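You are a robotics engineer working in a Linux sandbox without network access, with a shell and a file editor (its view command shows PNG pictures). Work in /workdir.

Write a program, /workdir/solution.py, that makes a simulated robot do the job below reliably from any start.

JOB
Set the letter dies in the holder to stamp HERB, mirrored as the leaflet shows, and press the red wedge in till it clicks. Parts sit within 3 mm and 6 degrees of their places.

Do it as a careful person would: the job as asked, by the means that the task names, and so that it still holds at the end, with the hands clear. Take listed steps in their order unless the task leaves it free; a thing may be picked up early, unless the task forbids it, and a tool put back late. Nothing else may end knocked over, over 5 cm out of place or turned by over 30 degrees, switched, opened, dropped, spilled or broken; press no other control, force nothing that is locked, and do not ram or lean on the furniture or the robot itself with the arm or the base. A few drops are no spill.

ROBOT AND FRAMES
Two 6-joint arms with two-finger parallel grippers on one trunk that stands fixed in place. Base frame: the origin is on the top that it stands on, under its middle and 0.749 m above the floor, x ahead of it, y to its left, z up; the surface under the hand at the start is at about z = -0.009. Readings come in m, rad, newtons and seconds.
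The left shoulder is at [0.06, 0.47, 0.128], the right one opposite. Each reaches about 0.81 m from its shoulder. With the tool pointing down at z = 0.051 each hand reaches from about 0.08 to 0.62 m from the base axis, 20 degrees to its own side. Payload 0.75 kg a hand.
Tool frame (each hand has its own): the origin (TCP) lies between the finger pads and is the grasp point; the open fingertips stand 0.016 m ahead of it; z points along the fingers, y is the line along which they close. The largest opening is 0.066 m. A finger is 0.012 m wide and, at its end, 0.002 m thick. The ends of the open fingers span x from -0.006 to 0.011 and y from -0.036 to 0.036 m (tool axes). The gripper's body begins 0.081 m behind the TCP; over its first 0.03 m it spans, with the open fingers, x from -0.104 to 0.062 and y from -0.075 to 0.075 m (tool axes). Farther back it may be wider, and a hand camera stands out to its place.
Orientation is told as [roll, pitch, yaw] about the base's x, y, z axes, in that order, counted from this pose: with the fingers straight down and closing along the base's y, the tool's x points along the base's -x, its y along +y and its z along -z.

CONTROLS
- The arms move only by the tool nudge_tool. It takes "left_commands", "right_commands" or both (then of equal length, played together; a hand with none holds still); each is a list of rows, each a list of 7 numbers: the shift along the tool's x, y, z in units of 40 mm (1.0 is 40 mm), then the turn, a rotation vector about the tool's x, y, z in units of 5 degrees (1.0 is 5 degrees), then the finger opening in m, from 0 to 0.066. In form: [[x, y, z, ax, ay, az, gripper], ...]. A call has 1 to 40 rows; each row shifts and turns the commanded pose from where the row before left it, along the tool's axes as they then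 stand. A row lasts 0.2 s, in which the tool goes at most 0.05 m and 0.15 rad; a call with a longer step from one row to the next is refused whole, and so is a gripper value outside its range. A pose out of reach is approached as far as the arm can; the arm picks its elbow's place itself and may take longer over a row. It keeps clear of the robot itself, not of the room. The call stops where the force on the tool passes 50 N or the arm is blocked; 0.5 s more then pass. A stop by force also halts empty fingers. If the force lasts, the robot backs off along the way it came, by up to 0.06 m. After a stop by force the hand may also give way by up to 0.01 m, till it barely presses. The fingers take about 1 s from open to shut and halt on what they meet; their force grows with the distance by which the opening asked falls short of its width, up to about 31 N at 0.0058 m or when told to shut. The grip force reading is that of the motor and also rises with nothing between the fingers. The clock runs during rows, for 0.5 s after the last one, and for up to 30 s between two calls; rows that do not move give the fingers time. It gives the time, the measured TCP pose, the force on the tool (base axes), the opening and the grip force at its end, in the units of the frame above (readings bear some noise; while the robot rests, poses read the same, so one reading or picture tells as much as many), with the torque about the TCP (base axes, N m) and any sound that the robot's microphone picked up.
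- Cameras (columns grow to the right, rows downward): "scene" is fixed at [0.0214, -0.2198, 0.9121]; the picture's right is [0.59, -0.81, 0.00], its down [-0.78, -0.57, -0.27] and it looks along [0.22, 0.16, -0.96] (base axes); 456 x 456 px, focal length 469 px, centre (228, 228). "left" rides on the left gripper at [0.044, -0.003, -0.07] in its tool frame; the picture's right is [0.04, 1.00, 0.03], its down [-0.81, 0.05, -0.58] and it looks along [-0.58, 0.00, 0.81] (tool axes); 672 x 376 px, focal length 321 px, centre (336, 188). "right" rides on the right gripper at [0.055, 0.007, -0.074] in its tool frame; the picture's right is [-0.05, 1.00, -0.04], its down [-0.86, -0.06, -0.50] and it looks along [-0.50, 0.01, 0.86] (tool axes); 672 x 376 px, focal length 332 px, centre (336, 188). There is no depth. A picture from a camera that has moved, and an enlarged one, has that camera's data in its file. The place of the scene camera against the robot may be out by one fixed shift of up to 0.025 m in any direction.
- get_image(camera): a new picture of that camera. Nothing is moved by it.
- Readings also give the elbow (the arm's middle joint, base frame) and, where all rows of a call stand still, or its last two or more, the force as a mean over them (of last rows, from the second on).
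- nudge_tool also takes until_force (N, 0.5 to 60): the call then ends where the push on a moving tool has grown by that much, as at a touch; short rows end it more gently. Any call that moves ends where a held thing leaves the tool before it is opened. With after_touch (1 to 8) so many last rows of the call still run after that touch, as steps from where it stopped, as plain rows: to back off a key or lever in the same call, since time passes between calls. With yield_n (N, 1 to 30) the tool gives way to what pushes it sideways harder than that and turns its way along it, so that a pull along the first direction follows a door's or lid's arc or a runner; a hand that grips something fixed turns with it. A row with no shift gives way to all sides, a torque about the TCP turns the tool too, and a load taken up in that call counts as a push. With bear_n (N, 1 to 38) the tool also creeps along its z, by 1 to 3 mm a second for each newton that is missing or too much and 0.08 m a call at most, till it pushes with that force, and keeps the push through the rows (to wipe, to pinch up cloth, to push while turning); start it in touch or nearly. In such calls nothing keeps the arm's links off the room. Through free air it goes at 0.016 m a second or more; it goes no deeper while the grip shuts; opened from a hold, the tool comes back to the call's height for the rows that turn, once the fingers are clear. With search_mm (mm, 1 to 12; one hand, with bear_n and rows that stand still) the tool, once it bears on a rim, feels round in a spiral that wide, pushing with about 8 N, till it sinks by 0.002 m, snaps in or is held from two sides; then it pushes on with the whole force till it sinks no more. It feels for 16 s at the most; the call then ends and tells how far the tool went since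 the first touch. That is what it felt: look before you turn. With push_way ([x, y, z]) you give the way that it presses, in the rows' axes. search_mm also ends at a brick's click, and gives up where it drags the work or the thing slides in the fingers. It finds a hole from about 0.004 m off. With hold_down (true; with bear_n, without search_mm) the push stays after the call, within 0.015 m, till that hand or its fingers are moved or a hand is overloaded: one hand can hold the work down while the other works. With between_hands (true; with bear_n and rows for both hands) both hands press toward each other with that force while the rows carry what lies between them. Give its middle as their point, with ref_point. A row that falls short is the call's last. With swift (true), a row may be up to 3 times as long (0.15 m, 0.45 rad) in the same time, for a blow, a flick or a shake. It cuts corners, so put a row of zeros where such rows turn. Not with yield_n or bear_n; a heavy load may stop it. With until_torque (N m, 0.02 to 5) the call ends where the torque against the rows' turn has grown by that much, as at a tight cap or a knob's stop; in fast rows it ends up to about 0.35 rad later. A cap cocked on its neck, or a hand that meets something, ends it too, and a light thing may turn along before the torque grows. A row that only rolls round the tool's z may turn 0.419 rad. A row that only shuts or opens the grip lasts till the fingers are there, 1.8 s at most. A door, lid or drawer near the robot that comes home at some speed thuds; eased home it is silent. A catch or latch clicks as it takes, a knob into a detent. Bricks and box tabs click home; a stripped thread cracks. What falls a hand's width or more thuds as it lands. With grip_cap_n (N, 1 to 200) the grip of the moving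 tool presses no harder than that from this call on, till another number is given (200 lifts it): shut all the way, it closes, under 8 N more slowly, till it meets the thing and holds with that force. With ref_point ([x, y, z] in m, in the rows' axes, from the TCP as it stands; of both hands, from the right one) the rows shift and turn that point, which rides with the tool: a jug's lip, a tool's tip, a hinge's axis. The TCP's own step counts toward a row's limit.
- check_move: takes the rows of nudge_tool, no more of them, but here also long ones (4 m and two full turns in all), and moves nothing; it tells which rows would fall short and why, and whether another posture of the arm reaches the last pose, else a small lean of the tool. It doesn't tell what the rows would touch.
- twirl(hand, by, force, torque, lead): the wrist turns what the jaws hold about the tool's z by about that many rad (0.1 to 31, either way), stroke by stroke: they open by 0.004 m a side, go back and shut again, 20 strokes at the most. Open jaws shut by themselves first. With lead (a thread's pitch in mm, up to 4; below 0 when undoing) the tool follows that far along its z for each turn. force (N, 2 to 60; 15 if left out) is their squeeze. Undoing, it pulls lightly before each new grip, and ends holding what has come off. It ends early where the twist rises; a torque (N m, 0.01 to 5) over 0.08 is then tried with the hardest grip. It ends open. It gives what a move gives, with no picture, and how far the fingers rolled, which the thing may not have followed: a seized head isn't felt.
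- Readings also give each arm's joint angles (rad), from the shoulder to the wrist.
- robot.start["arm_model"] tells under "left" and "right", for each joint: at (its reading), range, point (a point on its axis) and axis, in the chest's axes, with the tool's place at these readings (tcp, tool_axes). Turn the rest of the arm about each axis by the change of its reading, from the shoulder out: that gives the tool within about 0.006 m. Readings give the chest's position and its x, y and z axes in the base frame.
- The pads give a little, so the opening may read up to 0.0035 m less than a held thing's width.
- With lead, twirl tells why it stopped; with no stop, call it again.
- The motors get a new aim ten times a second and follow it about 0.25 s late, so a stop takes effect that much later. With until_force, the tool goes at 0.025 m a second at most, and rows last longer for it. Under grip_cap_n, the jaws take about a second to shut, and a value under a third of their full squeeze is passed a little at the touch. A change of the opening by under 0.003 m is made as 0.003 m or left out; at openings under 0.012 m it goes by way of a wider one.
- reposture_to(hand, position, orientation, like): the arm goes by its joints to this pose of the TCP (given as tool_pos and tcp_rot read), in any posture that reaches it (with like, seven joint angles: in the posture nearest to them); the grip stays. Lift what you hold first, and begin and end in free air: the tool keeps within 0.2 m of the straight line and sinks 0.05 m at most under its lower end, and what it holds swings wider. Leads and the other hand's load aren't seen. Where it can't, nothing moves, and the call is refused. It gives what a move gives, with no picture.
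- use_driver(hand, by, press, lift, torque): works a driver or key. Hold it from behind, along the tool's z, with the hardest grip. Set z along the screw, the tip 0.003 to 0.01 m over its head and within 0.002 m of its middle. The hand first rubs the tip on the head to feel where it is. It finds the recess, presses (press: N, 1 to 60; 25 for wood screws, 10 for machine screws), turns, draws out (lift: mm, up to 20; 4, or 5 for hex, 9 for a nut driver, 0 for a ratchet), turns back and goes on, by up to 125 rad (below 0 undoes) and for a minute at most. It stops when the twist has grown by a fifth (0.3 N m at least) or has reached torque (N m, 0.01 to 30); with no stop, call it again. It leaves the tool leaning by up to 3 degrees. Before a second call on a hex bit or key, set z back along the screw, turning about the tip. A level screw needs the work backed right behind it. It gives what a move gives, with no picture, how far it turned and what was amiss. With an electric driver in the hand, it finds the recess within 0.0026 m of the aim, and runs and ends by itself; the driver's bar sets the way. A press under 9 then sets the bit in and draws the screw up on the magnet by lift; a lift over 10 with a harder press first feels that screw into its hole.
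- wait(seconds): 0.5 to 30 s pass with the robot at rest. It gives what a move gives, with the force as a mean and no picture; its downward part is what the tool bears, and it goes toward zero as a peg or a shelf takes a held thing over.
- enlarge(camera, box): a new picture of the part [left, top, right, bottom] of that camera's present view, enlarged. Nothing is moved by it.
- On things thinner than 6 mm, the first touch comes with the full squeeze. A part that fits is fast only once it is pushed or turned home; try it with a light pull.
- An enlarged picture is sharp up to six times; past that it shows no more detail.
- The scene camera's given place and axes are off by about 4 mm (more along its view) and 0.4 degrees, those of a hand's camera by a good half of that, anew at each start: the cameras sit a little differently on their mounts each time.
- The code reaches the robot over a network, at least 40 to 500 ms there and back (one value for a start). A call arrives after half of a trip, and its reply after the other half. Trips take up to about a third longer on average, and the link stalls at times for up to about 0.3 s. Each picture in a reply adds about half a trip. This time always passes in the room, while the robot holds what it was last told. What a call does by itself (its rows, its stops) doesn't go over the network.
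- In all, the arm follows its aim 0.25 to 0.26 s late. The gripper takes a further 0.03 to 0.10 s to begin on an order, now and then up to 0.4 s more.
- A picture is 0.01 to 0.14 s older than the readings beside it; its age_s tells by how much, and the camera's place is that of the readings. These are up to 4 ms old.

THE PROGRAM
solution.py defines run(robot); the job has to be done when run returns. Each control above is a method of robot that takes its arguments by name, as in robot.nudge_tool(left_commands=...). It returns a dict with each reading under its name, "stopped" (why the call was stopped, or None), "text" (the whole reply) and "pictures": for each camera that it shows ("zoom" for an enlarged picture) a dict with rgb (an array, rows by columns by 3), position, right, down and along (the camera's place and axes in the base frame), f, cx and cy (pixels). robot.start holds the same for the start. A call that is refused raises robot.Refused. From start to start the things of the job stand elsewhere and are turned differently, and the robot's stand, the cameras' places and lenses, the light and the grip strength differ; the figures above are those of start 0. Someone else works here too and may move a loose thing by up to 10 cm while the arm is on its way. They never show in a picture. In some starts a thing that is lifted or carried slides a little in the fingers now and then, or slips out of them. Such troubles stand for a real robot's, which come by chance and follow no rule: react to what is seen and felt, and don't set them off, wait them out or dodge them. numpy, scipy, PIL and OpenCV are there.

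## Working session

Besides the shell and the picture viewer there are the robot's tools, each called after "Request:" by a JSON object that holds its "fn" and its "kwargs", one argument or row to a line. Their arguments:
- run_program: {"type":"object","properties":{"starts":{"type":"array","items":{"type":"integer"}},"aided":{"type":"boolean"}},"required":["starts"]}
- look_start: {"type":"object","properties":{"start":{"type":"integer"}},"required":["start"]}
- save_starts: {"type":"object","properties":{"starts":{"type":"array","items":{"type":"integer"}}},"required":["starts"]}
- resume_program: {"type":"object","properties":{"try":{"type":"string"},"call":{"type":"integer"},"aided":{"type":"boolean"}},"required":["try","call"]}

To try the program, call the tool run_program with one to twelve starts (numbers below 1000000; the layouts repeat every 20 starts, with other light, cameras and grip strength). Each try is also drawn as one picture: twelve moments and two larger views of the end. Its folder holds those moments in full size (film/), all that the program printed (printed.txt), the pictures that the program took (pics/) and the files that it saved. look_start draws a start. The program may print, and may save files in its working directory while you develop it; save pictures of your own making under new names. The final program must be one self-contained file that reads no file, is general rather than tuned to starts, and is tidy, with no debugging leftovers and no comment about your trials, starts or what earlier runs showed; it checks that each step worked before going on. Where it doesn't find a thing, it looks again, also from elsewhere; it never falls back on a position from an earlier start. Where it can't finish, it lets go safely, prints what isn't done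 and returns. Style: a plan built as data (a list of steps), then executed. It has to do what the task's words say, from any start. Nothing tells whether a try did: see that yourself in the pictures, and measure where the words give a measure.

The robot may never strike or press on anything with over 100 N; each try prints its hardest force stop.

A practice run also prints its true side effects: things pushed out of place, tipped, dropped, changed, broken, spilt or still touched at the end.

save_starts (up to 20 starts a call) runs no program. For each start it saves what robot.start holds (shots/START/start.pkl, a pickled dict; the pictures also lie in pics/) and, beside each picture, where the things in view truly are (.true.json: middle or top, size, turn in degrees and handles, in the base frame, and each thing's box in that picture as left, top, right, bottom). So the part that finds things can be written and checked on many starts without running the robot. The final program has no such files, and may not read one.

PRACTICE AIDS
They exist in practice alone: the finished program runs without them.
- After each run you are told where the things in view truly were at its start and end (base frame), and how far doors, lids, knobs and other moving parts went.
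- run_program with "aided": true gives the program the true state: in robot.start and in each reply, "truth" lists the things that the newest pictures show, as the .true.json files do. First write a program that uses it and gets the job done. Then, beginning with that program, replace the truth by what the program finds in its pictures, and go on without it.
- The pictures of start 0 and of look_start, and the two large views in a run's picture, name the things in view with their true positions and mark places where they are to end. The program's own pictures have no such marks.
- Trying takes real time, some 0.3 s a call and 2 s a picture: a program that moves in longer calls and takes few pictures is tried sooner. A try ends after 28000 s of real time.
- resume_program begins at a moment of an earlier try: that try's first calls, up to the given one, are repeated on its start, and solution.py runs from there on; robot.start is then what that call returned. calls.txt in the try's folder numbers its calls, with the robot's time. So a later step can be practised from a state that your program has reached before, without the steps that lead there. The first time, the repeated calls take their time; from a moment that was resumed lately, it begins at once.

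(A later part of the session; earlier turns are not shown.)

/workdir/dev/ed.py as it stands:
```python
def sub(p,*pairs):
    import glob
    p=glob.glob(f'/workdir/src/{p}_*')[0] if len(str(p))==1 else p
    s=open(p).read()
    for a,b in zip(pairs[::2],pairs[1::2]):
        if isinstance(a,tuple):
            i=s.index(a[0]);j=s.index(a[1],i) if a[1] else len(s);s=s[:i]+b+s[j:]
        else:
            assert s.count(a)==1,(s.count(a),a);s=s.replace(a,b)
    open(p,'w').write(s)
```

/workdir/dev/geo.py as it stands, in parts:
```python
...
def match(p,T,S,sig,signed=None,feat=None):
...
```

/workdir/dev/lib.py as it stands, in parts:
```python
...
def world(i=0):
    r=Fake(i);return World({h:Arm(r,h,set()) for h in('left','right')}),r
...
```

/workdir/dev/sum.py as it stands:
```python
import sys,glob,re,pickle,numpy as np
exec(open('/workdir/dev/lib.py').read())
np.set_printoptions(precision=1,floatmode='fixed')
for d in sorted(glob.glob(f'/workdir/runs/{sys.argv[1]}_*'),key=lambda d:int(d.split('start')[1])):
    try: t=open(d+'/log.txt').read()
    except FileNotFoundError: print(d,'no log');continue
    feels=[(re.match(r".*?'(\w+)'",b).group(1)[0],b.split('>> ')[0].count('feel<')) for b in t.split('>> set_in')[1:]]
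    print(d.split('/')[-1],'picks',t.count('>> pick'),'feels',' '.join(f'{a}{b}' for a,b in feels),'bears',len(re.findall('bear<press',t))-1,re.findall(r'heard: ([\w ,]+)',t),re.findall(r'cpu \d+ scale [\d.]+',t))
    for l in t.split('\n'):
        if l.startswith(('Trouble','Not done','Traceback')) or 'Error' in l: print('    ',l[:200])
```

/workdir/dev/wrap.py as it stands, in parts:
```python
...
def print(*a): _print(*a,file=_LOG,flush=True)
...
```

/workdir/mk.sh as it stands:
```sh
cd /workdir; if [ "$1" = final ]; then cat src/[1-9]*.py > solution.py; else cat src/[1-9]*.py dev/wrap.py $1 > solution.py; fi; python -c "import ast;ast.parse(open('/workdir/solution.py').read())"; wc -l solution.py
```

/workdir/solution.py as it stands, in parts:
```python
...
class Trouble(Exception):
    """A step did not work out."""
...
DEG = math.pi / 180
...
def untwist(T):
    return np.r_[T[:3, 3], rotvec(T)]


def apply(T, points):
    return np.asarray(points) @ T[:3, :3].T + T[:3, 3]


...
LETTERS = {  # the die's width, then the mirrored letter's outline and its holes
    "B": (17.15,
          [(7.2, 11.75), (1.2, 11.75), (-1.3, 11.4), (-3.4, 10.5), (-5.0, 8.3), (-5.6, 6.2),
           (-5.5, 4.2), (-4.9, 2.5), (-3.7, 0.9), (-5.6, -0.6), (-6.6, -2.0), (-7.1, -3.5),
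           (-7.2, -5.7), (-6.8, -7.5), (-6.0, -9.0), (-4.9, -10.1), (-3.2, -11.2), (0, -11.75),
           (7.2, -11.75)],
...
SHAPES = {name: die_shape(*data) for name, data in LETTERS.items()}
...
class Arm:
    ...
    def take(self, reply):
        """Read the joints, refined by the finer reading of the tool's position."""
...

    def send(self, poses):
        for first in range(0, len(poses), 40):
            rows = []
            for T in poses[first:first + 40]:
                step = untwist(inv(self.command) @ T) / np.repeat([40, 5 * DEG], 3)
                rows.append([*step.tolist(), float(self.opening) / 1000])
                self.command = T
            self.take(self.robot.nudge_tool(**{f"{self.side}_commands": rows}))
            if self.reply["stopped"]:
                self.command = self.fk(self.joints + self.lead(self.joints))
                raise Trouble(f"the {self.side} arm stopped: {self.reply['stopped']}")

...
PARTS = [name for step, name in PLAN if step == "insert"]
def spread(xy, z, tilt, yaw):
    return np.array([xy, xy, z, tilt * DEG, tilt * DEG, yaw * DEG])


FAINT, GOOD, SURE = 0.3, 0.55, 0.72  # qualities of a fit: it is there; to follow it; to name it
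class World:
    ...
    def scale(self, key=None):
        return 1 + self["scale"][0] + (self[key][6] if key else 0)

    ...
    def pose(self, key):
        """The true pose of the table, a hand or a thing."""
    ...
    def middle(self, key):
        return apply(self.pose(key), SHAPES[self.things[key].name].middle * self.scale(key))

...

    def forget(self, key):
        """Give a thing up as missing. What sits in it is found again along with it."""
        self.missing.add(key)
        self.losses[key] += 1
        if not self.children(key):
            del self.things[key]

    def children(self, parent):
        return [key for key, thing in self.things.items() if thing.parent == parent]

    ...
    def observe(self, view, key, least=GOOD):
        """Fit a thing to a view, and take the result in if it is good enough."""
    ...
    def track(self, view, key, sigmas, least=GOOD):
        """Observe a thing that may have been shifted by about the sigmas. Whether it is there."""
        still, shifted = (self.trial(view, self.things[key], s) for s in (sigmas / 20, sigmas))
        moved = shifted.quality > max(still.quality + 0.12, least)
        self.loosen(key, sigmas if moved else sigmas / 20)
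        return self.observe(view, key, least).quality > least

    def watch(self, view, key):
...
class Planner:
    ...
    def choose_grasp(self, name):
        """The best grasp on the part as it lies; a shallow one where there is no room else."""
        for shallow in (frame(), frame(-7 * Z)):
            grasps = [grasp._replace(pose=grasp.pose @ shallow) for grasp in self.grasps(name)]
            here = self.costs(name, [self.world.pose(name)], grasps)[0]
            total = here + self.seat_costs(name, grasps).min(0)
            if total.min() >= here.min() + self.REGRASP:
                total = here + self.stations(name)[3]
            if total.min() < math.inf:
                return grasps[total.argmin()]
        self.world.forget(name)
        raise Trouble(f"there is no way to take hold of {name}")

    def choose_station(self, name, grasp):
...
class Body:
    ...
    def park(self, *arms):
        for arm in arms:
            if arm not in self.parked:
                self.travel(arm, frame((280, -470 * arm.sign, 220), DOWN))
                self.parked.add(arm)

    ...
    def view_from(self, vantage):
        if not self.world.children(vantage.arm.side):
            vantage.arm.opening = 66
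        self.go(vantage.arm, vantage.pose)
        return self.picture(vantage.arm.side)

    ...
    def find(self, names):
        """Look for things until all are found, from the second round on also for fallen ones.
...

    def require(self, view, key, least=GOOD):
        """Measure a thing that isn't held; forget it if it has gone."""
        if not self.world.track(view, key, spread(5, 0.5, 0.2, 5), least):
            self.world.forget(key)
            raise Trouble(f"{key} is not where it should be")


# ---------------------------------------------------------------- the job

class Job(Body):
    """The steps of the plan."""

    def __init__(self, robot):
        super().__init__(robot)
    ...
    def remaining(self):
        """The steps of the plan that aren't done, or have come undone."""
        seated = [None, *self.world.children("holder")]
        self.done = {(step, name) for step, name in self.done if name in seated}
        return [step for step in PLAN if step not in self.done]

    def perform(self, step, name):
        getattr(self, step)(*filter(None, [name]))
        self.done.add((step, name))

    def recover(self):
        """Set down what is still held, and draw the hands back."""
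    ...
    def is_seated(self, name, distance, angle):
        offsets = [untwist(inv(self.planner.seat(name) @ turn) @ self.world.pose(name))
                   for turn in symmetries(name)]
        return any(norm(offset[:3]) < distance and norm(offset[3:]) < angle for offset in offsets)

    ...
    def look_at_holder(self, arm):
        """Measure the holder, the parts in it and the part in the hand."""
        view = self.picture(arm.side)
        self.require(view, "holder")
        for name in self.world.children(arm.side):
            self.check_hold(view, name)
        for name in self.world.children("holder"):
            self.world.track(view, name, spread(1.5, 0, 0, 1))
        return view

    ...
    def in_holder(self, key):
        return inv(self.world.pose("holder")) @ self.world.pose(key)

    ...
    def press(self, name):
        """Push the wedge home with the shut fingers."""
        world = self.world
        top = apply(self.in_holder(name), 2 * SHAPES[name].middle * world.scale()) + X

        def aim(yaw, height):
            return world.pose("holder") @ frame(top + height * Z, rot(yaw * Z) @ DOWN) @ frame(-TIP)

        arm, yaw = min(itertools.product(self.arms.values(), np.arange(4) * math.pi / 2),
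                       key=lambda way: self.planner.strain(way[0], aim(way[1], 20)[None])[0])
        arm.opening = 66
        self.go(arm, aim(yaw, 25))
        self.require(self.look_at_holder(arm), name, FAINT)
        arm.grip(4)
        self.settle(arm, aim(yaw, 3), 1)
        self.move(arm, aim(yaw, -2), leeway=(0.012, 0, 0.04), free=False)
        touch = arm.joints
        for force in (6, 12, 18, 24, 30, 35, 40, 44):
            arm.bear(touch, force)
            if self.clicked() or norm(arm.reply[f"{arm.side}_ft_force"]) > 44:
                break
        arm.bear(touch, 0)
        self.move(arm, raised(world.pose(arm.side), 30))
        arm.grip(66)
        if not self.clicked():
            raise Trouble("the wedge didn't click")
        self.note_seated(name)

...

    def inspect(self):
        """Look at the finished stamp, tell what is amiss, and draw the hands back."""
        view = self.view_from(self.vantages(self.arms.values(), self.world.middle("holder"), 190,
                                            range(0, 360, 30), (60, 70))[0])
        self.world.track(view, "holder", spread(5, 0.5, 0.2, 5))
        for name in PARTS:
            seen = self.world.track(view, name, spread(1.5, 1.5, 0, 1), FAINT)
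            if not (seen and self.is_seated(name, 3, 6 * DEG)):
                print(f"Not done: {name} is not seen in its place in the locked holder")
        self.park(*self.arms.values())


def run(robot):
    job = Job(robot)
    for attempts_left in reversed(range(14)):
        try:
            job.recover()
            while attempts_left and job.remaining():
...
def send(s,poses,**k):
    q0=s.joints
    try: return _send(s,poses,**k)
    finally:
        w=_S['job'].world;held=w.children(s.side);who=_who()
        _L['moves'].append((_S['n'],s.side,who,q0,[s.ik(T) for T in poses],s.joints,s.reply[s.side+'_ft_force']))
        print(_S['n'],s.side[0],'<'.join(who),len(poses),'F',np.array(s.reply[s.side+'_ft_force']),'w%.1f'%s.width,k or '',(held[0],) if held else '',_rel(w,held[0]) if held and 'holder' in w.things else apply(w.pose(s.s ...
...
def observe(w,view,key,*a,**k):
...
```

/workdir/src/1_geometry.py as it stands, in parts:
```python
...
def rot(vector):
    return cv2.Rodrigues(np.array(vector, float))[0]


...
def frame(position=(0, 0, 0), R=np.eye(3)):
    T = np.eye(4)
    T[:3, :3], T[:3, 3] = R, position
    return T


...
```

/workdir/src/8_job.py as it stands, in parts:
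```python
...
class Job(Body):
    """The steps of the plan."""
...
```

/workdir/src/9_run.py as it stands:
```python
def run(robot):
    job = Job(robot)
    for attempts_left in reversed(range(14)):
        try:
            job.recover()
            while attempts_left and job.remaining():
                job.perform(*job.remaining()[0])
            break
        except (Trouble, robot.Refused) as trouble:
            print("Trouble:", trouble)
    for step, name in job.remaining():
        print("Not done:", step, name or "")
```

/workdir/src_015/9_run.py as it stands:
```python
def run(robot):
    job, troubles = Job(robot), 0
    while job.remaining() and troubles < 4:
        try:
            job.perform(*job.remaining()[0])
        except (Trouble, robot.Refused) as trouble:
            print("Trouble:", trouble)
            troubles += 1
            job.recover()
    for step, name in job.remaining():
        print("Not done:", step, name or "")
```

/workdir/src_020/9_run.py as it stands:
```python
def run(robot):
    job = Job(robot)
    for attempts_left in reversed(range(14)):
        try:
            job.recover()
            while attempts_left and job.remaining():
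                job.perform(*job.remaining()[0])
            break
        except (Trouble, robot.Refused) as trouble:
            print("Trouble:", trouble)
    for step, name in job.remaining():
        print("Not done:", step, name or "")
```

```bash
cd /workdir && grep -n -B22 -A22 "Trouble: B is not in the fingers" runs/022_start16/log.txt | cut -c1-190; grep -n -B9 "TROUBLE in.* row 7" runs/022_start16/log.txt | cut -c1-170
```

```text
92->> pick ['B']
93-  = choose_grasp left y[0.0 1.0 0.0] z[ 0.5  0.0 -0.9]
94-41 l travel<pick 27 F [ 1.3 -1.3  3.3] w40.0   [454.3 -55.7  60.0] 
95-   43 fit l B 0.93 [ 1.3  2.1  0.6  0.0 -0.1  0.3] 
96-44 l settle<pick 10 F [-10.9  12.9   0.6] w40.0   [465.6 -63.7  35.3] 
97-45 l settle<pick 4 F [-10.3  13.8  -0.7] w40.0   [464.6 -65.3  33.0] 
98-46 l settle<pick 3 F [-6.3  9.3  1.7] w40.0   [465.0 -64.4  29.7] 
99-   47 fit l B 0.87 [ 0.2  0.1 -0.2 -0.1 -0.0 -0.2] 
100-48 l settle<pick 6 F [-10.5  14.3   0.1] w40.0   [472.3 -72.3  14.3] 
101-49 l settle<pick 3 F [-7.3 10.0  0.7] w40.0   [472.1 -69.7  10.7] 
102-50 l settle<pick 4 F [-4.7  7.5 -0.7] w40.0   [472.3 -70.3  11.1] 
103-51 l settle<pick 3 F [ 1.9 -2.5 -0.2] w40.0   [471.5 -72.4  11.6] 
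104-52 l settle<pick 3 F [  7.5 -11.5   0.2] w40.0   [471.4 -72.9  11.8] 
105-53 l settle<pick 3 F [ 3.8 -5.7 -0.5] w40.0   [472.9 -71.0  11.7] 
106-54 l settle<pick 3 F [ 7.0 -9.4 -0.4] w40.0   [472.8 -70.8  11.6] 
107-55 l settle<pick 3 F [ 0.8 -0.1 -1.0] w40.0   [471.1 -70.8  10.1] 
108-56 l settle<pick 4 F [ 1.2 -0.9 -4.6] w40.0   [470.2 -70.4  10.0] 
109-57 l grip<pick 4 F [ 11.3 -17.4   0.1] w26.8   [470.6 -71.6  10.6] 
110-58 l pick<pick 7 F [ 1.4 -0.9 -4.1] w23.6  ('B',) [  5.5 198.1  10.8   0.2  -0.2  56.5]  TRUE mid[  2.4 194.6 -14.1] 56.0 0
111-   59 fit l B -0.35 [-1.4 -3.2 -0.9  0.9  0.2 -0.2] rel[  5.5 198.1  10.8   0.2  -0.2  56.5] TRUE mid[  3.1 196.7 -14.1] 56.0 0
112-!! TROUBLE in pick B is not in the fingers as it should be
113-!! TROUBLE in insert B is not in the fingers as it should be
114:Trouble: B is not in the fingers as it should be
115->> recover []
116-   TEXT 60 ['stopped in row 1 (left hand): the held thing left the tool; the commanded pose is now the measured one']
117-60 r bear<let_go 2 F [0.6 0.9 0.3] w53.0   [ 276.9 -469.2  207.8] 
118-!! TROUBLE in recover the right arm stopped: stopped in row 1 (left hand): the held thing left the tool; the commanded pose is now the measured one
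119-Trouble: the right arm stopped: stopped in row 1 (left hand): the held thing left the tool; the commanded pose is now the measured one
120->> recover []
121-61 r bear<let_go 2 F [ 0.9  0.4 -0.7] w53.0   [ 276.9 -469.2  207.8] 
122-62 r grip<let_go 4 F [3.0 1.5 1.6] w66.0   [ 276.9 -469.2  207.8] 
123-63 l grip<recover 4 F [-9.1 12.3 -0.8] w20.0  ('B',) [  5.5 199.0  14.1   0.4  -0.3  56.6]  TRUE mid[  3.1 196.7 -14.1] 56.0 0
124-64 l bear<let_go 5 F [ 1.3 -0.9  2.1] w20.0   [471.4 -72.1  38.5] 
125-65 l grip<let_go 4 F [-1.6  2.1  3.0] w33.0   [471.3 -72.2  38.4] 
126-66 l travel<park 28 F [ 3.5 -2.7 -0.2] w33.0   [278.5 468.9 208.2] 
127->> insert ['B']
128-67 r travel<view_from 18 F [-2.4 -4.6 -3.8] w66.0   [ 203.4 -262.7  204.3] 
129-   68 fit r holder 0.85 [-0.5 -1.0  0.6 -0.2  0.1 -0.0] 
130-   68 fit r H 0.86 [ 0.4 -0.3  0.2 -0.1  0.1  0.3] 
131-   68 fit r A 0.64 [-0.6 -0.1 -0.5  0.0  0.0  0.0] 
132-   68 fit r S 0.75 [-0.4 -0.1  0.4 -0.0 -0.0 -0.1] 
133-   68 fit r R 0.74 [ 0.1  0.5  0.7  0.2 -0.0 -0.3] 
134-   68 fit r E 0.88 [-0.0  0.2 -0.3 -0.0 -0.0 -0.2] 
135->> scan []
136-  = identify A -0.21 [266.6 -91.0] up[0.0 0.0 1.0]
217-127 r settle<pick 7 F [-0.5  0.3  3.1] w40.0   [ 135.9 -112.0   29.4] 
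218-128 r settle<pick 4 F [ 1.0  0.2 -0.5] w40.0   [ 138.2 -112.4   29.9] 
219-   129 fit r R 0.91 [ 0.2 -0.1 -0.1 -0.0  0.1  0.0] 
220-130 r settle<pick 7 F [-1.9  0.9  3.3] w40.0   [ 140.0 -115.9   11.3] 
221-131 r grip<pick 4 F [-0.3 -0.3  0.7] w26.8   [ 140.6 -117.0   10.2] 
222-132 r pick<pick 9 F [-0.1 -0.1 -6.4] w26.8  ('R',) [  82.9 -120.9   10.5   -0.4    0.1 -135.0]  TRUE mid[  83.3 -121.8   10.8] -136.0 0
223-   133 fit r R 0.89 [ 0.4  0.2  1.1 -0.4  0.0 -0.1] rel[  82.9 -121.4   11.5   -0.6    0.5 -135.1] TRUE mid[  82.3 -121.9   11.8] -136.0 0
224-   TEXT 134 ['stopped in row 7 (right hand): the held thing left the tool; the commanded pose is now the measured one']
225-134 r travel<pick 13 F [-0.2 -1.1  0.2] w20.0  ('R',) [  83.9 -122.7   56.2   -1.3  -14.2 -135.4]  TRUE mid[  83.2 -143.0  -19.2] -29.0 90
226:!! TROUBLE in insert the right arm stopped: stopped in row 7 (right hand): the held thing left the tool; the commanded pose is now the measured one
--
373-227 r travel<pick 18 F [1.9 0.8 1.9] w39.8   [ 298.0 -248.6   36.5] 
374-   229 fit r E 0.96 [-0.7  0.2 -0.4  0.3  0.3  0.1] 
375-230 r settle<pick 7 F [ 1.1 -0.4  2.5] w39.8   [ 283.1 -238.6   17.4] 
376-   231 fit r E 0.95 [0.0 0.2 0.1 0.2 0.0 0.0] 
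377-232 r settle<pick 5 F [ 1.6 -1.2  2.5] w39.8   [ 272.1 -231.3    4.1] 
378-233 r settle<pick 4 F [ 3.4  1.3 -3.4] w39.8   [ 274.4 -230.2    5.0] 
379-234 r grip<pick 4 F [1.0 0.5 0.7] w26.8   [ 274.5 -230.1    5.1] 
380-   TEXT 235 ['stopped in row 7 (right hand): the held thing left the tool; the commanded pose is now the measured one']
381-235 r pick<pick 7 F [-0.1 -0.7  0.0] w19.9  ('E',) [149.0  15.7  19.1 -49.7  79.6  50.8]  TRUE mid[155.4  26.1 -20.1] -117.0 90
382:!! TROUBLE in pick the right arm stopped: stopped in row 7 (right hand): the held thing left the tool; the commanded pose is now the measured one
383:!! TROUBLE in insert the right arm stopped: stopped in row 7 (right hand): the held thing left the tool; the commanded pose is now the measured one
```

```bash
cd /workdir && cat > dev/x_holder.py <<'E'

# the holder is believed elsewhere, as if someone had moved it
_H=dict(done=set())
def _shift(s,tag):
    if tag in _H['done']: return
    _H['done'].add(tag)
    r=np.random.default_rng(int(s.robot.start['pictures']['scene']['rgb'].sum())%100000+len(_H['done']))
    t=s.world.things['holder'];a=r.uniform(0,6.28);d=r.uniform(15,80)
    s.world.things['holder']=t._replace(base=frame((d*math.cos(a),d*math.sin(a),0))@t.base@frame(R=rot(r.uniform(-.4,.4)*Z)))
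    print('FORCED SHIFT',tag,d)
_pk=Job.pick
def pick(s,name):
    arm=_pk(s,name)
    if name in('B','E'): _shift(s,name)
    return arm
Job.pick=pick
_pr=Job.press
def press(s,name): _shift(s,'press');return _pr(s,name)
Job.press=press
E
sh mk.sh dev/x_holder.py
```

```text
1620 solution.py
```

Request:
{"fn": "run_program", "kwargs": {
  "starts": [1,2,6,18],
  "aided": true
}}

```text
start 1: the program ran to its end; ended at 574 s after 310 calls; force stops 0; side effects: none; picture: runs/023_start1/film.png
truly, at the start (base frame, m): letter b die middle [0.282, 0.154, 0.006], turned -93.0 degrees; letter r die middle [0.459, -0.047, 0.006], turned 162.0 degrees; letter e die middle [0.379, -0.171, 0.006], turned -81.0 degrees; letter h die middle [0.168, 0.001, 0.006], turned -169.0 degrees; locking wedge middle [0.414, 0.084, -0.001], turned -132.0 degrees; letter a die middle [0.339, 0.191, 0.007], turned -56.0 degrees; letter s die middle [0.373, 0.256, 0.006], turned 117.0 degrees; die holder middle [0.332, -0.02, 0.005], turned -105.0 degrees; letter l die middle [0.311, -0.249, 0.006], turned -108.0 degrees; herb soap bar middle [0.454, 0.298, 0.01], turned -106.0 degrees; leaflet middle [0.639, -0.077, 0.128], turned -90.0 degrees
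truly, at the end (base frame, m): letter b die middle [0.341, 0.013, 0.021], turned -105.0 degrees; letter r die middle [0.336, -0.004, 0.021], turned -105.0 degrees; letter e die middle [0.332, -0.02, 0.021], turned -105.0 degrees; letter h die middle [0.327, -0.038, 0.021], turned -105.0 degrees; locking wedge middle [0.323, -0.055, 0.019], turned -104.0 degrees; letter l die middle [0.311, -0.249, 0.006], turned -108.0 degrees; letter s die middle [0.373, 0.256, 0.006], turned 117.0 degrees; herb soap bar middle [0.454, 0.298, 0.01], turned -106.0 degrees; letter a die middle [0.339, 0.191, 0.007], turned -56.0 degrees

start 2: the program ran to its end; ended at 704 s after 354 calls; force stops 0; side effects: none; picture: runs/023_start2/film.png
truly, at the start (base frame, m): letter b die middle [0.279, 0.038, 0.004], turned 26.0 degrees; letter r die middle [0.274, -0.253, 0.004], turned 34.0 degrees; letter e die middle [0.108, -0.107, 0.004], turned 38.0 degrees; letter h die middle [0.177, -0.261, 0.004], turned 17.0 degrees; locking wedge middle [0.204, -0.363, -0.003], turned -9.0 degrees; letter l die middle [0.173, -0.317, 0.004], turned -88.0 degrees; herb soap bar middle [0.477, 0.186, 0.008], turned -49.0 degrees; leaflet middle [0.541, -0.213, 0.123], turned -87.0 degrees; die holder middle [0.316, -0.116, 0.003], turned -120.0 degrees
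truly, at the end (base frame, m): letter b die middle [0.335, -0.079, 0.018], turned -121.0 degrees; letter r die middle [0.326, -0.094, 0.018], turned -121.0 degrees; letter e die middle [0.318, -0.109, 0.018], turned -121.0 degrees; letter h die middle [0.309, -0.124, 0.018], turned 59.0 degrees; locking wedge middle [0.301, -0.139, 0.018], turned -121.0 degrees; letter l die middle [0.173, -0.317, 0.004], turned -88.0 degrees; leaflet middle [0.541, -0.213, 0.123], turned -87.0 degrees; herb soap bar middle [0.477, 0.186, 0.008], turned -49.0 degrees; die holder middle [0.319, -0.108, 0.003], turned -121.0 degrees; letter a die middle [0.266, 0.099, 0.004], turned -93.0 degrees

start 6: the program ran to its end; ended at 547 s after 252 calls; force stops 0; side effects: none; picture: runs/023_start6/film.png
truly, at the start (base frame, m): letter b die middle [0.347, -0.069, 0.008], turned 47.0 degrees; letter r die middle [0.322, 0.015, 0.008], turned -137.0 degrees; letter e die middle [0.181, 0.118, 0.008], turned -175.0 degrees; letter h die middle [0.375, 0.067, 0.008], turned 141.0 degrees; locking wedge middle [0.306, -0.245, 0.0], turned 177.0 degrees; letter s die middle [0.318, 0.233, 0.006], turned 108.0 degrees; letter l die middle [0.228, -0.263, 0.007], turned -69.0 degrees; letter a die middle [0.19, 0.208, 0.006], turned -51.0 degrees; leaflet middle [0.533, 0.041, 0.133], turned -75.0 degrees; die holder middle [0.251, -0.013, 0.007], turned -79.0 degrees; herb soap bar middle [0.352, 0.314, 0.012], turned -40.0 degrees
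truly, at the end (base frame, m): letter b die middle [0.245, 0.022, 0.023], turned -78.0 degrees; letter r die middle [0.248, 0.004, 0.023], turned -79.0 degrees; letter e die middle [0.251, -0.014, 0.023], turned -79.0 degrees; letter h die middle [0.256, -0.032, 0.023], turned 102.0 degrees; locking wedge middle [0.259, -0.051, 0.023], turned -79.0 degrees; letter l die middle [0.228, -0.263, 0.007], turned -69.0 degrees; letter s die middle [0.318, 0.233, 0.006], turned 108.0 degrees; letter a die middle [0.19, 0.208, 0.006], turned -51.0 degrees

start 18: the program ran to its end; ended at 501 s after 269 calls; force stops 0; side effects: none; picture: runs/023_start18/film.png
truly, at the start (base frame, m): letter b die middle [0.435, 0.074, 0.008], turned -83.0 degrees; letter r die middle [0.302, -0.127, 0.008], turned -108.0 degrees; letter e die middle [0.258, 0.194, 0.008], turned 55.0 degrees; letter h die middle [0.33, 0.183, 0.008], turned -111.0 degrees; locking wedge middle [0.417, -0.209, 0.001], turned 18.0 degrees; letter l die middle [0.352, -0.215, 0.009], turned -56.0 degrees; letter a die middle [0.273, 0.24, 0.009], turned -133.0 degrees; die holder middle [0.335, 0.053, 0.008], turned -92.0 degrees; letter s die middle [0.373, 0.316, 0.009], turned 81.0 degrees; leaflet middle [0.607, -0.036, 0.131], turned -84.0 degrees; herb soap bar middle [0.44, 0.436, 0.012], turned -134.0 degrees
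truly, at the end (base frame, m): letter b die middle [0.337, 0.088, 0.024], turned -92.0 degrees; letter r die middle [0.336, 0.07, 0.024], turned -92.0 degrees; letter e die middle [0.336, 0.053, 0.024], turned -92.0 degrees; letter h die middle [0.335, 0.035, 0.024], turned -92.0 degrees; locking wedge middle [0.334, 0.016, 0.022], turned -92.0 degrees; herb soap bar middle [0.44, 0.436, 0.012], turned -134.0 degrees; letter s die middle [0.373, 0.316, 0.009], turned 81.0 degrees; letter a die middle [0.273, 0.24, 0.009], turned -133.0 degrees; letter l die middle [0.352, -0.215, 0.009], turned -56.0 degrees
```

```bash
cd /workdir && sh mk.sh; python dev/sum.py 023; for s in 2 6; do echo == $s; awk '/FORCED SHIFT press/{f=1} f' runs/023_start$s/log.txt | grep -v "travel<park" | cut -c1-150 | head -48; done
```

```text
1601 solution.py
023_start1 picks 8 feels B0 B6 R6 E0 E6 H6 w13 bears 21 ['snap'] ['cpu 45 scale 0.979']
     Trouble: holder is not where it should be
     Trouble: holder is not where it should be
     Trouble: the wedge didn't click
     Trouble: the wedge didn't click
023_start2 picks 9 feels B40 B6 R6 E0 E6 H6 w5 bears -1 [] ['cpu 47 scale 0.958']
     Trouble: B doesn't enter the holder
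     Trouble: holder is not where it should be
     Trouble: holder is not where it should be
     Trouble: holder is not where it should be
     Trouble: holder is not where it should be
     Trouble: holder is not where it should be
     Trouble: holder is not where it should be
     Trouble: holder is not where it should be
     Trouble: holder is not where it should be
     Trouble: holder is not where it should be
     Trouble: holder is not where it should be
     Trouble: holder is not where it should be
     Trouble: holder is not where it should be
     Not done: press wedge
     Not done: inspect 
023_start6 picks 7 feels B6 R6 E0 E6 H6 w5 bears -1 [] ['cpu 32 scale 1.030']
     Trouble: holder is not where it should be
     Trouble: holder is not where it should be
     Trouble: holder is not where it should be
     Trouble: holder is not where it should be
     Trouble: holder is not where it should be
     Trouble: holder is not where it should be
     Trouble: holder is not where it should be
     Trouble: holder is not where it should be
     Trouble: holder is not where it should be
     Trouble: holder is not where it should be
     Trouble: holder is not where it should be
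     Trouble: holder is not where it should be
     Trouble: holder is not where it should be
     Not done: press wedge
     Not done: inspect 
023_start18 picks 9 feels B0 B6 R8 E0 E6 H8 w5 bears 2 ['snap'] ['cpu 38 scale 1.010']
     Trouble: holder is not where it should be
     Trouble: B is not where it should be
     Trouble: holder is not where it should be
== 2
FORCED SHIFT press 51.90676053813823
>> press ['wedge']
322 r travel<press 9 F [0.9 1.5 3.3] w66.0   [ 351.5 -129.6   58.3]  TRUE mid[0.4 0.5 1.9] 0.0 0
   323 fit r holder -0.05 [ 4.0  2.7 -1.0  0.4 -0.6 -0.3] 
!! TROUBLE in press holder is not where it should be
Trouble: holder is not where it should be
>> recover []
>> press ['wedge']
325 r travel<press 22 F [0.7 1.2 3.0] w66.0   [ 351.5 -130.2   57.5]  TRUE mid[0.4 0.5 1.9] 0.0 0
   326 fit r holder -0.05 [-3.3  3.2  0.9  0.4  0.4 -1.0] 
!! TROUBLE in press holder is not where it should be
Trouble: holder is not where it should be
>> recover []
>> press ['wedge']
328 r travel<press 22 F [1.0 2.4 3.9] w66.0   [ 351.6 -129.4   58.0]  TRUE mid[0.4 0.5 1.9] 0.0 0
   329 fit r holder -0.06 [-2.9  3.2  1.0  0.4  0.5 -0.6] 
!! TROUBLE in press holder is not where it should be
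Trouble: holder is not where it should be
>> recover []
>> press ['wedge']
331 r travel<press 22 F [0.1 1.2 3.5] w66.0   [ 351.8 -130.8   57.8]  TRUE mid[0.4 0.5 1.9] 0.0 0
   332 fit r holder -0.06 [-2.2  5.1  1.1  0.6  0.3 -1.1] 
!! TROUBLE in press holder is not where it should be
Trouble: holder is not where it should be
>> recover []
>> press ['wedge']
334 r travel<press 22 F [ 0.3 -0.9  2.4] w66.0   [ 350.8 -130.0   57.7]  TRUE mid[0.4 0.5 1.9] 0.0 0
   335 fit r holder -0.03 [ 1.6  3.8 -0.2  0.5 -0.2 -0.4] 
!! TROUBLE in press holder is not where it should be
Trouble: holder is not where it should be
>> recover []
>> press ['wedge']
337 r travel<press 22 F [0.6 1.4 3.7] w66.0   [ 349.5 -128.7   57.9]  TRUE mid[0.4 0.5 1.9] 0.0 0
   338 fit r holder -0.01 [-2.4  5.7  0.9  0.6  0.3 -1.5] 
!! TROUBLE in press holder is not where it should be
Trouble: holder is not where it should be
>> recover []
>> press ['wedge']
340 r travel<press 22 F [1.6 1.8 3.1] w66.0   [ 350.1 -129.7   58.9]  TRUE mid[0.4 0.5 1.9] 0.0 0
   341 fit r holder -0.02 [-2.7  6.1  1.1  0.6  0.3 -1.6] 
!! TROUBLE in press holder is not where it should be
Trouble: holder is not where it should be
>> recover []
>> press ['wedge']
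343 r travel<press 22 F [1.2 1.3 2.6] w66.0   [ 351.2 -130.6   58.9]  TRUE mid[0.4 0.5 1.9] 0.0 0
   344 fit r holder -0.06 [-1.6  5.9  0.9  0.5  0.2 -1.7] 
!! TROUBLE in press holder is not where it should be
Trouble: holder is not where it should be
== 6
FORCED SHIFT press 53.34263211053875
>> press ['wedge']
213 r travel<press 25 F [-0.4  0.0  2.1] w65.7   [218.9 -95.7  63.5]  TRUE mid[ 0.7 -0.1  1.9] -1.0 0
   214 fit r holder 0.03 [-3.6 -4.9  0.1 -0.7  0.7 -0.1] 
!! TROUBLE in press holder is not where it should be
Trouble: holder is not where it should be
>> recover []
215 l bear<let_go 2 F [-0.5 -0.8 -4.1] w41.3   [275.6 469.5 211.4] 
216 l grip<let_go 4 F [-0.9 -0.1 -1.1] w54.3   [275.6 469.5 211.4] 
>> press ['wedge']
218 r travel<press 20 F [ 0.9 -0.2  3.6] w65.7   [219.5 -95.2  63.8]  TRUE mid[ 0.7 -0.1  1.9] -1.0 0
   219 fit r holder 0.02 [-1.6 -5.4 -0.8 -0.8  0.2  0.8] 
!! TROUBLE in press holder is not where it should be
Trouble: holder is not where it should be
>> recover []
220 l bear<let_go 2 F [-1.3  0.4 -4.3] w54.3   [275.1 469.5 211.9] 
221 l grip<let_go 4 F [-0.9  0.7 -0.9] w66.0   [275.0 469.5 212.1] 
>> press ['wedge']
223 r travel<press 20 F [ 0.6 -0.6  2.3] w65.7   [218.3 -95.9  63.3]  TRUE mid[ 0.7 -0.1  1.9] -1.0 0
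   224 fit r holder 0.01 [-4.2  6.2  2.6  1.1  0.7 -0.4] 
!! TROUBLE in press holder is not where it should be
Trouble: holder is not where it should be
>> recover []
>> press ['wedge']
226 r travel<press 20 F [1.7 0.5 2.8] w65.7   [218.9 -95.8  63.7]  TRUE mid[ 0.7 -0.1  1.9] -1.0 0
   227 fit r holder 0.01 [-2.5 -4.9 -0.2 -0.7  0.4 -0.1] 
!! TROUBLE in press holder is not where it should be
Trouble: holder is not where it should be
>> recover []
>> press ['wedge']
229 r travel<press 20 F [0.9 0.4 3.0] w65.7   [218.0 -95.0  62.8]  TRUE mid[ 0.7 -0.1  1.9] -1.0 0
   230 fit r holder 0.03 [-4.2 -5.3  0.0 -0.7  0.7  0.1] 
!! TROUBLE in press holder is not where it should be
Trouble: holder is not where it should be
>> recover []
>> press ['wedge']
232 r travel<press 20 F [0.7 0.6 3.3] w65.7   [218.7 -95.9  64.2]  TRUE mid[ 0.7 -0.1  1.9] -1.0 0
   233 fit r holder 0.03 [-3.7  6.9  2.5  1.1  0.6 -1.2] 
!! TROUBLE in press holder is not where it should be
Trouble: holder is not where it should be
>> recover []
>> press ['wedge']
235 r travel<press 20 F [0.3 1.0 2.4] w65.7   [217.9 -95.7  62.9]  TRUE mid[ 0.7 -0.1  1.9] -1.0 0
   236 fit r holder 0.04 [-4.1  6.8  2.7  1.2  0.7  0.0] 
!! TROUBLE in press holder is not where it should be
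Trouble: holder is not where it should be
>> recover []
>> press ['wedge']
```

```bash
cd /workdir && awk '/FORCED SHIFT B/{f=1} f' runs/023_start2/log.txt | grep "SHIFT\|fit . holder\|Trouble\|travel" | cut -c1-150 | head -14; awk '/FORCED SHIFT press/{f=1} f' runs/023_start1/log.txt | grep -v "travel<park\|bear<\|settle<\|grip<" | cut -c1-150 | head -44; cat runs/02[0-2]*/log.txt | grep "fit [lr] holder" | awk '{print int($5*20)/20}' | sort -n | uniq -c | tr '\n' ';'
```

```text
FORCED SHIFT B 26.232295920571914
34 r travel<set_in 33 F [0.6 1.0 2.4] w26.1  ('B',) [ 6.7  0.7 38.3  6.0 -0.4  0.3]  TRUE mid[-6.3 27.2 38.2] -7.0 6
   35 fit r holder 0.65 [  3.7 -25.8   0.5  -0.1   0.1   7.4] 
   38 fit r holder 0.83 [ 0.1  0.2  0.1  0.6 -0.0  0.1] 
   52 fit r holder 0.77 [ 0.0 -0.5 -0.2  0.2 -0.0  0.2] 
   55 fit r holder 0.83 [0.0 0.7 0.1 0.2 0.0 0.0] 
   68 fit r holder 0.83 [ 6.5 -0.8  0.1  0.1 -0.1  0.0] 
   71 fit r holder 0.86 [-0.0  0.9  0.1  0.1  0.0 -0.1] 
   84 fit r holder 0.88 [ 0.0 -0.7 -0.2 -0.0  0.0  0.2] 
   87 fit r holder 0.83 [-0.0  0.8  0.1  0.0  0.0 -0.1] 
Trouble: B doesn't enter the holder
102 r travel<park 21 F [ 0.2  1.6 -4.3] w26.1  ('B',) [364.9 141.1 182.6   0.5  -0.1 -59.7]  TRUE mid[360.9 141.1 184.2] -59.0 1
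104 r travel<set_down 22 F [1.5 2.6 2.3] w26.1  ('B',) [  33.7 -105.5   24.1   -0.7   -0.0    0.1]  TRUE mid[  27.6 -105.6   25.2] 1.0 0
   105 fit r holder 0.90 [ 7.7 -0.5 -2.2 -1.0 -0.3  0.0] 
FORCED SHIFT press 19.947042547431888
>> press ['wedge']
256 r travel<press 33 F [1.6 1.5 3.6] w65.6   [337.5 -44.3  58.4]  TRUE mid[-0.1  0.4  1.6] 0.0 0
   257 fit r holder 0.58 [  5.3 -20.1   0.3  -0.4  -0.0  12.1] 
   257 fit r wedge -0.11 [ 0.4 -0.8  2.1  0.0 -0.2 -0.7] rel[ 1.0  0.3  3.6 -0.0  0.1  0.4] TRUE mid[-0.2  0.4  1.6] 0.0 0
   257 fit r R -0.21 [ 0.4 -0.4 -1.1  0.3 -0.1  0.5] rel[-0.5  0.3  0.0 -0.1  0.1 -0.4] TRUE mid[-0.8 -0.3  0.8] 0.0 0
   257 fit r H 0.01 [-0.4 -0.5  0.3  0.1 -0.0  0.3] rel[-0.9  0.2 -0.0 -0.0 -0.1 -0.0] TRUE mid[-1.7  0.5  0.8] 0.0 0
   257 fit r B -0.50 [ 0.8  0.0 -1.8  0.0 -0.2 -0.0] rel[-0.3  0.4  0.0  0.1  0.3 -0.2] TRUE mid[-0.8  0.2  0.8] 0.0 0
   257 fit r E 0.12 [-2.6  0.1  1.0 -0.1 -0.3 -0.4] rel[-0.9 -0.2 -0.0  0.1  0.1 -0.1] TRUE mid[-1.5  0.0  0.8] 0.0 0
   257 fit r wedge 0.90 [12.0 -0.8  0.6 -0.3 -0.1 -0.9] rel[12.6 -0.3  4.1 -0.1  0.0 -0.4] TRUE mid[-0.2  0.4  1.6] 0.0 0
262 r press<press 4 F [ -6.4 -11.0   3.3] w3.7   [328.8 -45.3  34.6]  TRUE mid[-0.2  0.4  1.6] 0.0 0
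272 r press<press 9 F [ 0.7  0.3 -4.9] w3.7   [328.0 -46.7  62.5]  TRUE mid[-0.2  0.4  1.6] 0.0 0
!! TROUBLE in press the wedge didn't click
Trouble: the wedge didn't click
>> recover []
>> press ['wedge']
277 r travel<press 23 F [1.8 1.8 2.4] w65.6   [324.5 -57.6  59.1]  TRUE mid[-0.2  0.4  1.6] 0.0 0
   278 fit r holder 0.81 [12.4 -0.5 -0.1  0.0 -0.0  0.1] 
   278 fit r wedge -0.30 [-1.2  0.0 -0.2 -0.0 -0.1  0.0] rel[12.5 -0.3  4.1 -0.1  0.0 -0.5] TRUE mid[-0.2  0.4  1.6] 0.0 0
   278 fit r R 0.91 [-0.2 -0.3 -0.0  0.1  0.1  0.1] rel[-0.6  0.3  0.0 -0.1  0.2 -0.3] TRUE mid[-0.8 -0.3  0.8] 0.0 0
   278 fit r H 0.85 [-0.0 -0.1 -0.2 -0.0 -0.0 -0.2] rel[-0.9  0.2 -0.0 -0.0 -0.1 -0.1] TRUE mid[-0.5 -0.2  0.8] 0.0 0
   278 fit r B 0.91 [-0.1  0.1  0.1 -0.0  0.1 -0.1] rel[-0.3  0.4  0.0  0.1  0.3 -0.2] TRUE mid[-0.8  0.2  0.8] 0.0 0
   278 fit r E 0.91 [-0.1  0.0 -0.1  0.0  0.1  0.1] rel[-0.9 -0.2 -0.0  0.1  0.1 -0.1] TRUE mid[-1.5  0.0  0.8] 0.0 0
   278 fit r wedge 0.87 [-11.4   0.1  -0.2  -0.0  -0.1   1.3] rel[ 1.4 -0.1  4.0 -0.1 -0.0  0.7] TRUE mid[-0.1  0.4  1.6] 0.0 0
281 r press<press 4 F [-1.8 -1.8  2.8] w3.7   [320.7 -67.0  34.0]  TRUE mid[-0.1  0.4  1.6] 0.0 0
291 r press<press 8 F [ 0.6  0.6 -5.8] w3.7   [318.9 -71.0  56.5]  TRUE mid[-0.1  0.4  1.6] 0.0 0
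!! TROUBLE in press the wedge didn't click
Trouble: the wedge didn't click
>> recover []
>> press ['wedge']
296 r travel<press 23 F [0.6 1.5 3.7] w66.0   [321.6 -56.3  58.9]  TRUE mid[-0.1  0.4  1.6] 0.0 0
   297 fit r holder 0.81 [ 0.2  0.2  0.3  0.3 -0.1 -0.0] 
   297 fit r wedge 0.90 [-0.0 -0.4  0.2 -0.1 -0.1 -0.9] rel[ 1.4 -0.3  4.1 -0.2 -0.1 -0.2] TRUE mid[-0.1  0.4  1.6] 0.0 0
   297 fit r R 0.89 [-0.1 -0.2  0.0  0.0  0.1  0.1] rel[-0.6  0.2  0.0 -0.2  0.2 -0.3] TRUE mid[-0.8 -0.3  0.8] 0.0 0
   297 fit r H 0.88 [-0.0 -0.1 -0.1 -0.0 -0.0 -0.1] rel[-0.9  0.1 -0.0 -0.0 -0.1 -0.2] TRUE mid[-0.5 -0.2  0.8] 0.0 0
   297 fit r B 0.90 [-0.1 -0.0  0.0 -0.0  0.1 -0.1] rel[-0.4  0.4  0.0  0.1  0.4 -0.3] TRUE mid[-0.8  0.2  0.8] 0.0 0
   297 fit r E 0.91 [-0.1  0.0 -0.1  0.1  0.1  0.1] rel[-0.9 -0.2 -0.0  0.1  0.1  0.0] TRUE mid[-1.5  0.0  0.8] 0.0 0
   297 fit r wedge 0.90 [ 0.1 -0.0  0.1 -0.1 -0.1 -0.1] rel[ 1.5 -0.3  4.3 -0.2 -0.1 -0.3] TRUE mid[-0.1  0.4  1.6] 0.0 0
300 r press<press 3 F [-4.4 -9.6  2.6] w4.8   [322.7 -56.8  32.6]  TRUE mid[-0.1  0.4  1.6] 0.0 0
   TEXT 303 ['heard: snap']
305 r press<press 9 F [ 0.6 -0.1 -5.1] w4.8   [322.2 -58.4  61.5]  TRUE mid[-0.1  0.4  0.6] 1.0 0
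>> inspect []
308 l travel<view_from 22 F [-6.8 11.8 -2.5] w66.0   [312.0  32.2  84.9] 
   309 fit l holder 0.84 [-0.6 -0.7  0.4 -0.0  0.1  0.0] 
      1 -0.05;      1 0.05;      1 0.1;      1 0.25;      1 0.45;      1 0.5;      2 0.55;      2 0.6;      5 0.65;     16 0.7;     42 0.75;    125 0.8;    300 0.85;    196 0.9;     21 0.95;
```

```bash
cd /workdir && cat > dev/t6.py <<'E'
import glob,re,pickle,numpy as np
rows=[]
for d in sorted(glob.glob('/workdir/runs/02[0-2]_*')+glob.glob('/workdir/runs/01[5689]_*')):
    L=pickle.load(open(d+'/data.pkl','rb'));F={(n,k):(q,len(s)) for n,k,q,T,s in L['fits']}
    cur=None
    for l in open(d+'/log.txt'):
        m=re.match(r">> (\w+) \[(?:'(\w+)')?",l)
        if m: cur=m.groups()
        m=re.match(r"\s+(\d+) fit [lr] ([BREH]) (\S+).*rel",l)
        if m and cur[0] in('set_in','press','inspect') and m.group(2)!=cur[1]:
            rows.append((float(m.group(3)),F[int(m.group(1)),m.group(2)][1],d[-12:],m.group(1),m.group(2),cur))
rows.sort();print(len(rows))
for r in rows[:22]: print(r)
E
python dev/t6.py
```

```text
1289
(-0.09, 36, '/015_start11', '122', 'E', ('set_in', 'H'))
(0.27, 90, '/016_start12', '75', 'B', ('set_in', 'R'))
(0.36, 25, 's/022_start0', '333', 'E', ('set_in', 'H'))
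(0.37, 82, '/020_start36', '99', 'R', ('set_in', 'E'))
(0.37, 103, '/021_start14', '473', 'R', ('set_in', 'wedge'))
(0.4, 27, '/016_start15', '228', 'H', ('set_in', 'wedge'))
(0.45, 118, '/021_start11', '435', 'H', ('set_in', 'wedge'))
(0.46, 138, '/020_start31', '115', 'E', ('set_in', 'H'))
(0.47, 35, '/020_start34', '196', 'B', ('set_in', 'wedge'))
(0.49, 103, '/020_start36', '182', 'H', ('set_in', 'wedge'))
(0.51, 122, '/020_start37', '195', 'H', ('set_in', 'wedge'))
(0.53, 51, 's/015_start4', '135', 'B', ('set_in', 'E'))
(0.53, 101, '/020_start34', '208', 'B', ('set_in', 'wedge'))
(0.53, 102, '/020_start34', '208', 'R', ('set_in', 'wedge'))
(0.53, 158, '/020_start32', '97', 'R', ('set_in', 'E'))
(0.54, 98, '/021_start14', '473', 'B', ('set_in', 'wedge'))
(0.56, 25, '/015_start11', '190', 'H', ('set_in', 'wedge'))
(0.57, 157, '/020_start32', '66', 'B', ('set_in', 'R'))
(0.6, 84, '/021_start11', '338', 'E', ('set_in', 'H'))
(0.6, 93, '/020_start32', '170', 'B', ('set_in', 'wedge'))
(0.61, 41, '/016_start15', '195', 'B', ('set_in', 'wedge'))
(0.61, 90, '/016_start15', '203', 'R', ('set_in', 'wedge'))
```

```bash
cd /workdir && cat > /tmp/e.py <<'E'
exec(open('/workdir/dev/ed.py').read())
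sub(3,("    def send(self, poses):","            if self.reply[\"stopped\"]"),
'''    def send(self, poses):
        """Command the poses one after another. After a stop, the arm holds where it is."""
        units = np.repeat([40, 5 * DEG], 3)
        for first in range(0, len(poses), 40):
            chain = [self.command, *poses[first:first + 40]]
            rows = [np.r_[untwist(inv(a) @ b) / units, self.opening / 1000].tolist()
                    for a, b in zip(chain, chain[1:])]
            self.take(self.robot.nudge_tool(**{f"{self.side}_commands": rows}))
            self.command = chain[-1]
''')
sub(4,("    def forget(self, key):","    def children("),
'''    def forget(self, key):
        """Give a thing up as missing. What sits in the holder is found again along with it."""
        self.missing.add(key)
        self.losses[key] += 1
        if key != "holder":
            del self.things[key]

''',
"shifted by about the sigmas. Whether it is there.","shifted by about the sigmas.",
"        return self.observe(view, key, least).quality > least\n","        return self.observe(view, key, least)\n")
sub(7,'''            world.forget(name)
            raise Trouble(f"{name} is not where it should be")
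''','''            self.lose(name)
''',
("    def require(self, view",""),
'''    def require(self, view, key, least=GOOD):
        """Measure a thing that isn't held; it has to be close to where it was."""
        before = self.world.middle(key)
        fit = self.world.track(view, key, spread(5, 0.5, 0.2, 5), least)
        if fit.quality <= least or norm((self.world.middle(key) - before)[:2]) > 12:
            self.lose(key)

    def lose(self, key):
        self.world.forget(key)
        raise Trouble(f"{key} is not where it should be")


''')
sub(8,'''            self.world.track(view, name, spread(1.5, 0, 0, 1))
''','''            fit = self.world.track(view, name, spread(1.5, 0, 0, 1))
            if name in LETTERS and fit.samples > 60 and fit.quality < FAINT / 2:
                self.lose(name)
''',
("        top = apply(self.in_holder(name), 2 *","            return world.pose(\"holder\") @ frame(top"),
'''        self.find(["holder"])

        def aim(yaw, height):
            top = apply(self.in_holder(name), 2 * SHAPES[name].middle * world.scale()) + X
''',
("    def inspect(self):",""),
'''    def inspect(self):
        """Look at the finished stamp, tell what is amiss, and draw the hands back."""
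        self.find(["holder"])
        vantages = self.vantages(self.arms.values(), self.world.middle("holder"), 190,
                                 range(0, 360, 30), (60, 70))
        if not vantages:
            raise Trouble("there is no way to look at the holder")
        view = self.view_from(vantages[0])
        self.require(view, "holder")
        for name in PARTS:
            fit = self.world.track(view, name, spread(1.5, 1.5, 0, 1), FAINT)
            if fit.quality < FAINT or not self.is_seated(name, 3, 6 * DEG):
                print(f"Not done: {name} is not seen in its place in the locked holder")
        self.park(*self.arms.values())


''')
open('/workdir/src/9_run.py','w').write('''def run(robot):
    """Work through the plan. The last two attempts only let go and clear the hands."""
    job = Job(robot)
    for attempts_left in range(16, 0, -1):
        try:
            job.recover()
            while attempts_left > 2 and job.remaining():
                job.perform(*job.remaining()[0])
            break
        except (Trouble, robot.Refused, np.linalg.LinAlgError) as trouble:
            print("Trouble:", trouble)
    for step, name in job.remaining():
        print("Not done:", step, name or "")
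''')
E
python /tmp/e.py && sh mk.sh final && awk 'length>100{print FILENAME": "FNR": "length": "$0}' solution.py; python -m pyflakes solution.py; python -m pycodestyle --max-line-length=100 solution.py | head; grep -n -B3 "^# ------" solution.py | grep -v "^--$" | cut -c1-60 | head -50
```

```text
1540 solution.py
solution.py: 41: 101:                            math.sin(a)]) for i, a in enumerate(np.arcsin(np.arange(-24.5, 25) / 25))]
solution.py: 261: 101:     return [frame(middle, rot(quarters * math.pi / 2 * X) @ rot(half * math.pi * Z)) @ frame(-middle)
solution.py: 591: 101:     SLIP = np.array([1.5, 0.3, 2.5, DEG / 2, 4 * DEG, DEG / 2])  # of a held part, in the tool's axes
solution.py: 768: 104:                 if self.trial(view, self.things[key], sigmas).quality > max(still.quality - 0.1, FAINT):
solution.py: 822: 102:         *[finger_corners(opening, side, back) for side in (1, -1) for back in (0, 7, 11, 20, 35, 55)],
solution.py: 900: 102:             self.clutter = self.clutter[~SHAPES[key].hides(apply(M, eye / world.scale()), points, 22)]
solution.py: 909: 103:         points = local[local[:, 2] < -60] @ poses[:, :3, :3].transpose(0, 2, 1) + poses[:, None, :3, 3]
solution.py: 977: 101:         return self.world.pose("holder") @ scaled(frame((SEATS[name], 0, FLOOR)), self.world.scale())
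solution.py: 1025: 101:         """Where the held part goes next: its pose there, and how it lies unless that is its seat."""
solution.py: 1143: 102:                 frame(point, rot(heading * DEG * Z) @ rot((tilt + (up - 90) * DEG) * Y) @ DOWN) @ back
solution.py: 1147: 102:             found += [Vantage(cost, arm, pose) for cost, pose in zip(costs, poses) if cost < math.inf]
solution.py: 1194: 110:                     found.append((*self.interpret(zoom, spot, self.SIGHTS[kind], wanted & set(fallen)), zoom))
solution.py: 1201: 107:                     world.discover(zoom, thing._replace(base=frame((*spot[:2], lift), thing.base[:3, :3])))
solution.py: 1214: 101:                 for vantage in self.vantages([arm], point, 340, range(0, 360, 30), (60, 70, 80))[:1]:
32-    """A step did not work out."""
33-
34-
35:# -------------------------------------------------------
86-    return value, np.stack([(function(d) - value) / step 
87-
88-
89:# -------------------------------------------------------
263-            for half in range(2 // len(symmetries(name))
264-
265-
266:# ------------------------------------------------------
440-        return found
441-
442-
443:# ------------------------------------------------------
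571-        self.send([self.command] * 4)
572-
573-
574:# ------------------------------------------------------
811-                   key=lambda result: result[0])
812-
813-
814:# ------------------------------------------------------
924-        return chosen[:10]
925-
926-
927:# ------------------------------------------------------
1033-        return pose, lying
1034-
1035-
1036:# -----------------------------------------------------
1269-        raise Trouble(f"{key} is not where it should be
1270-
1271-
1272:# -----------------------------------------------------
python3.13: No module named pyflakes
python3.13: No module named pycodestyle
```

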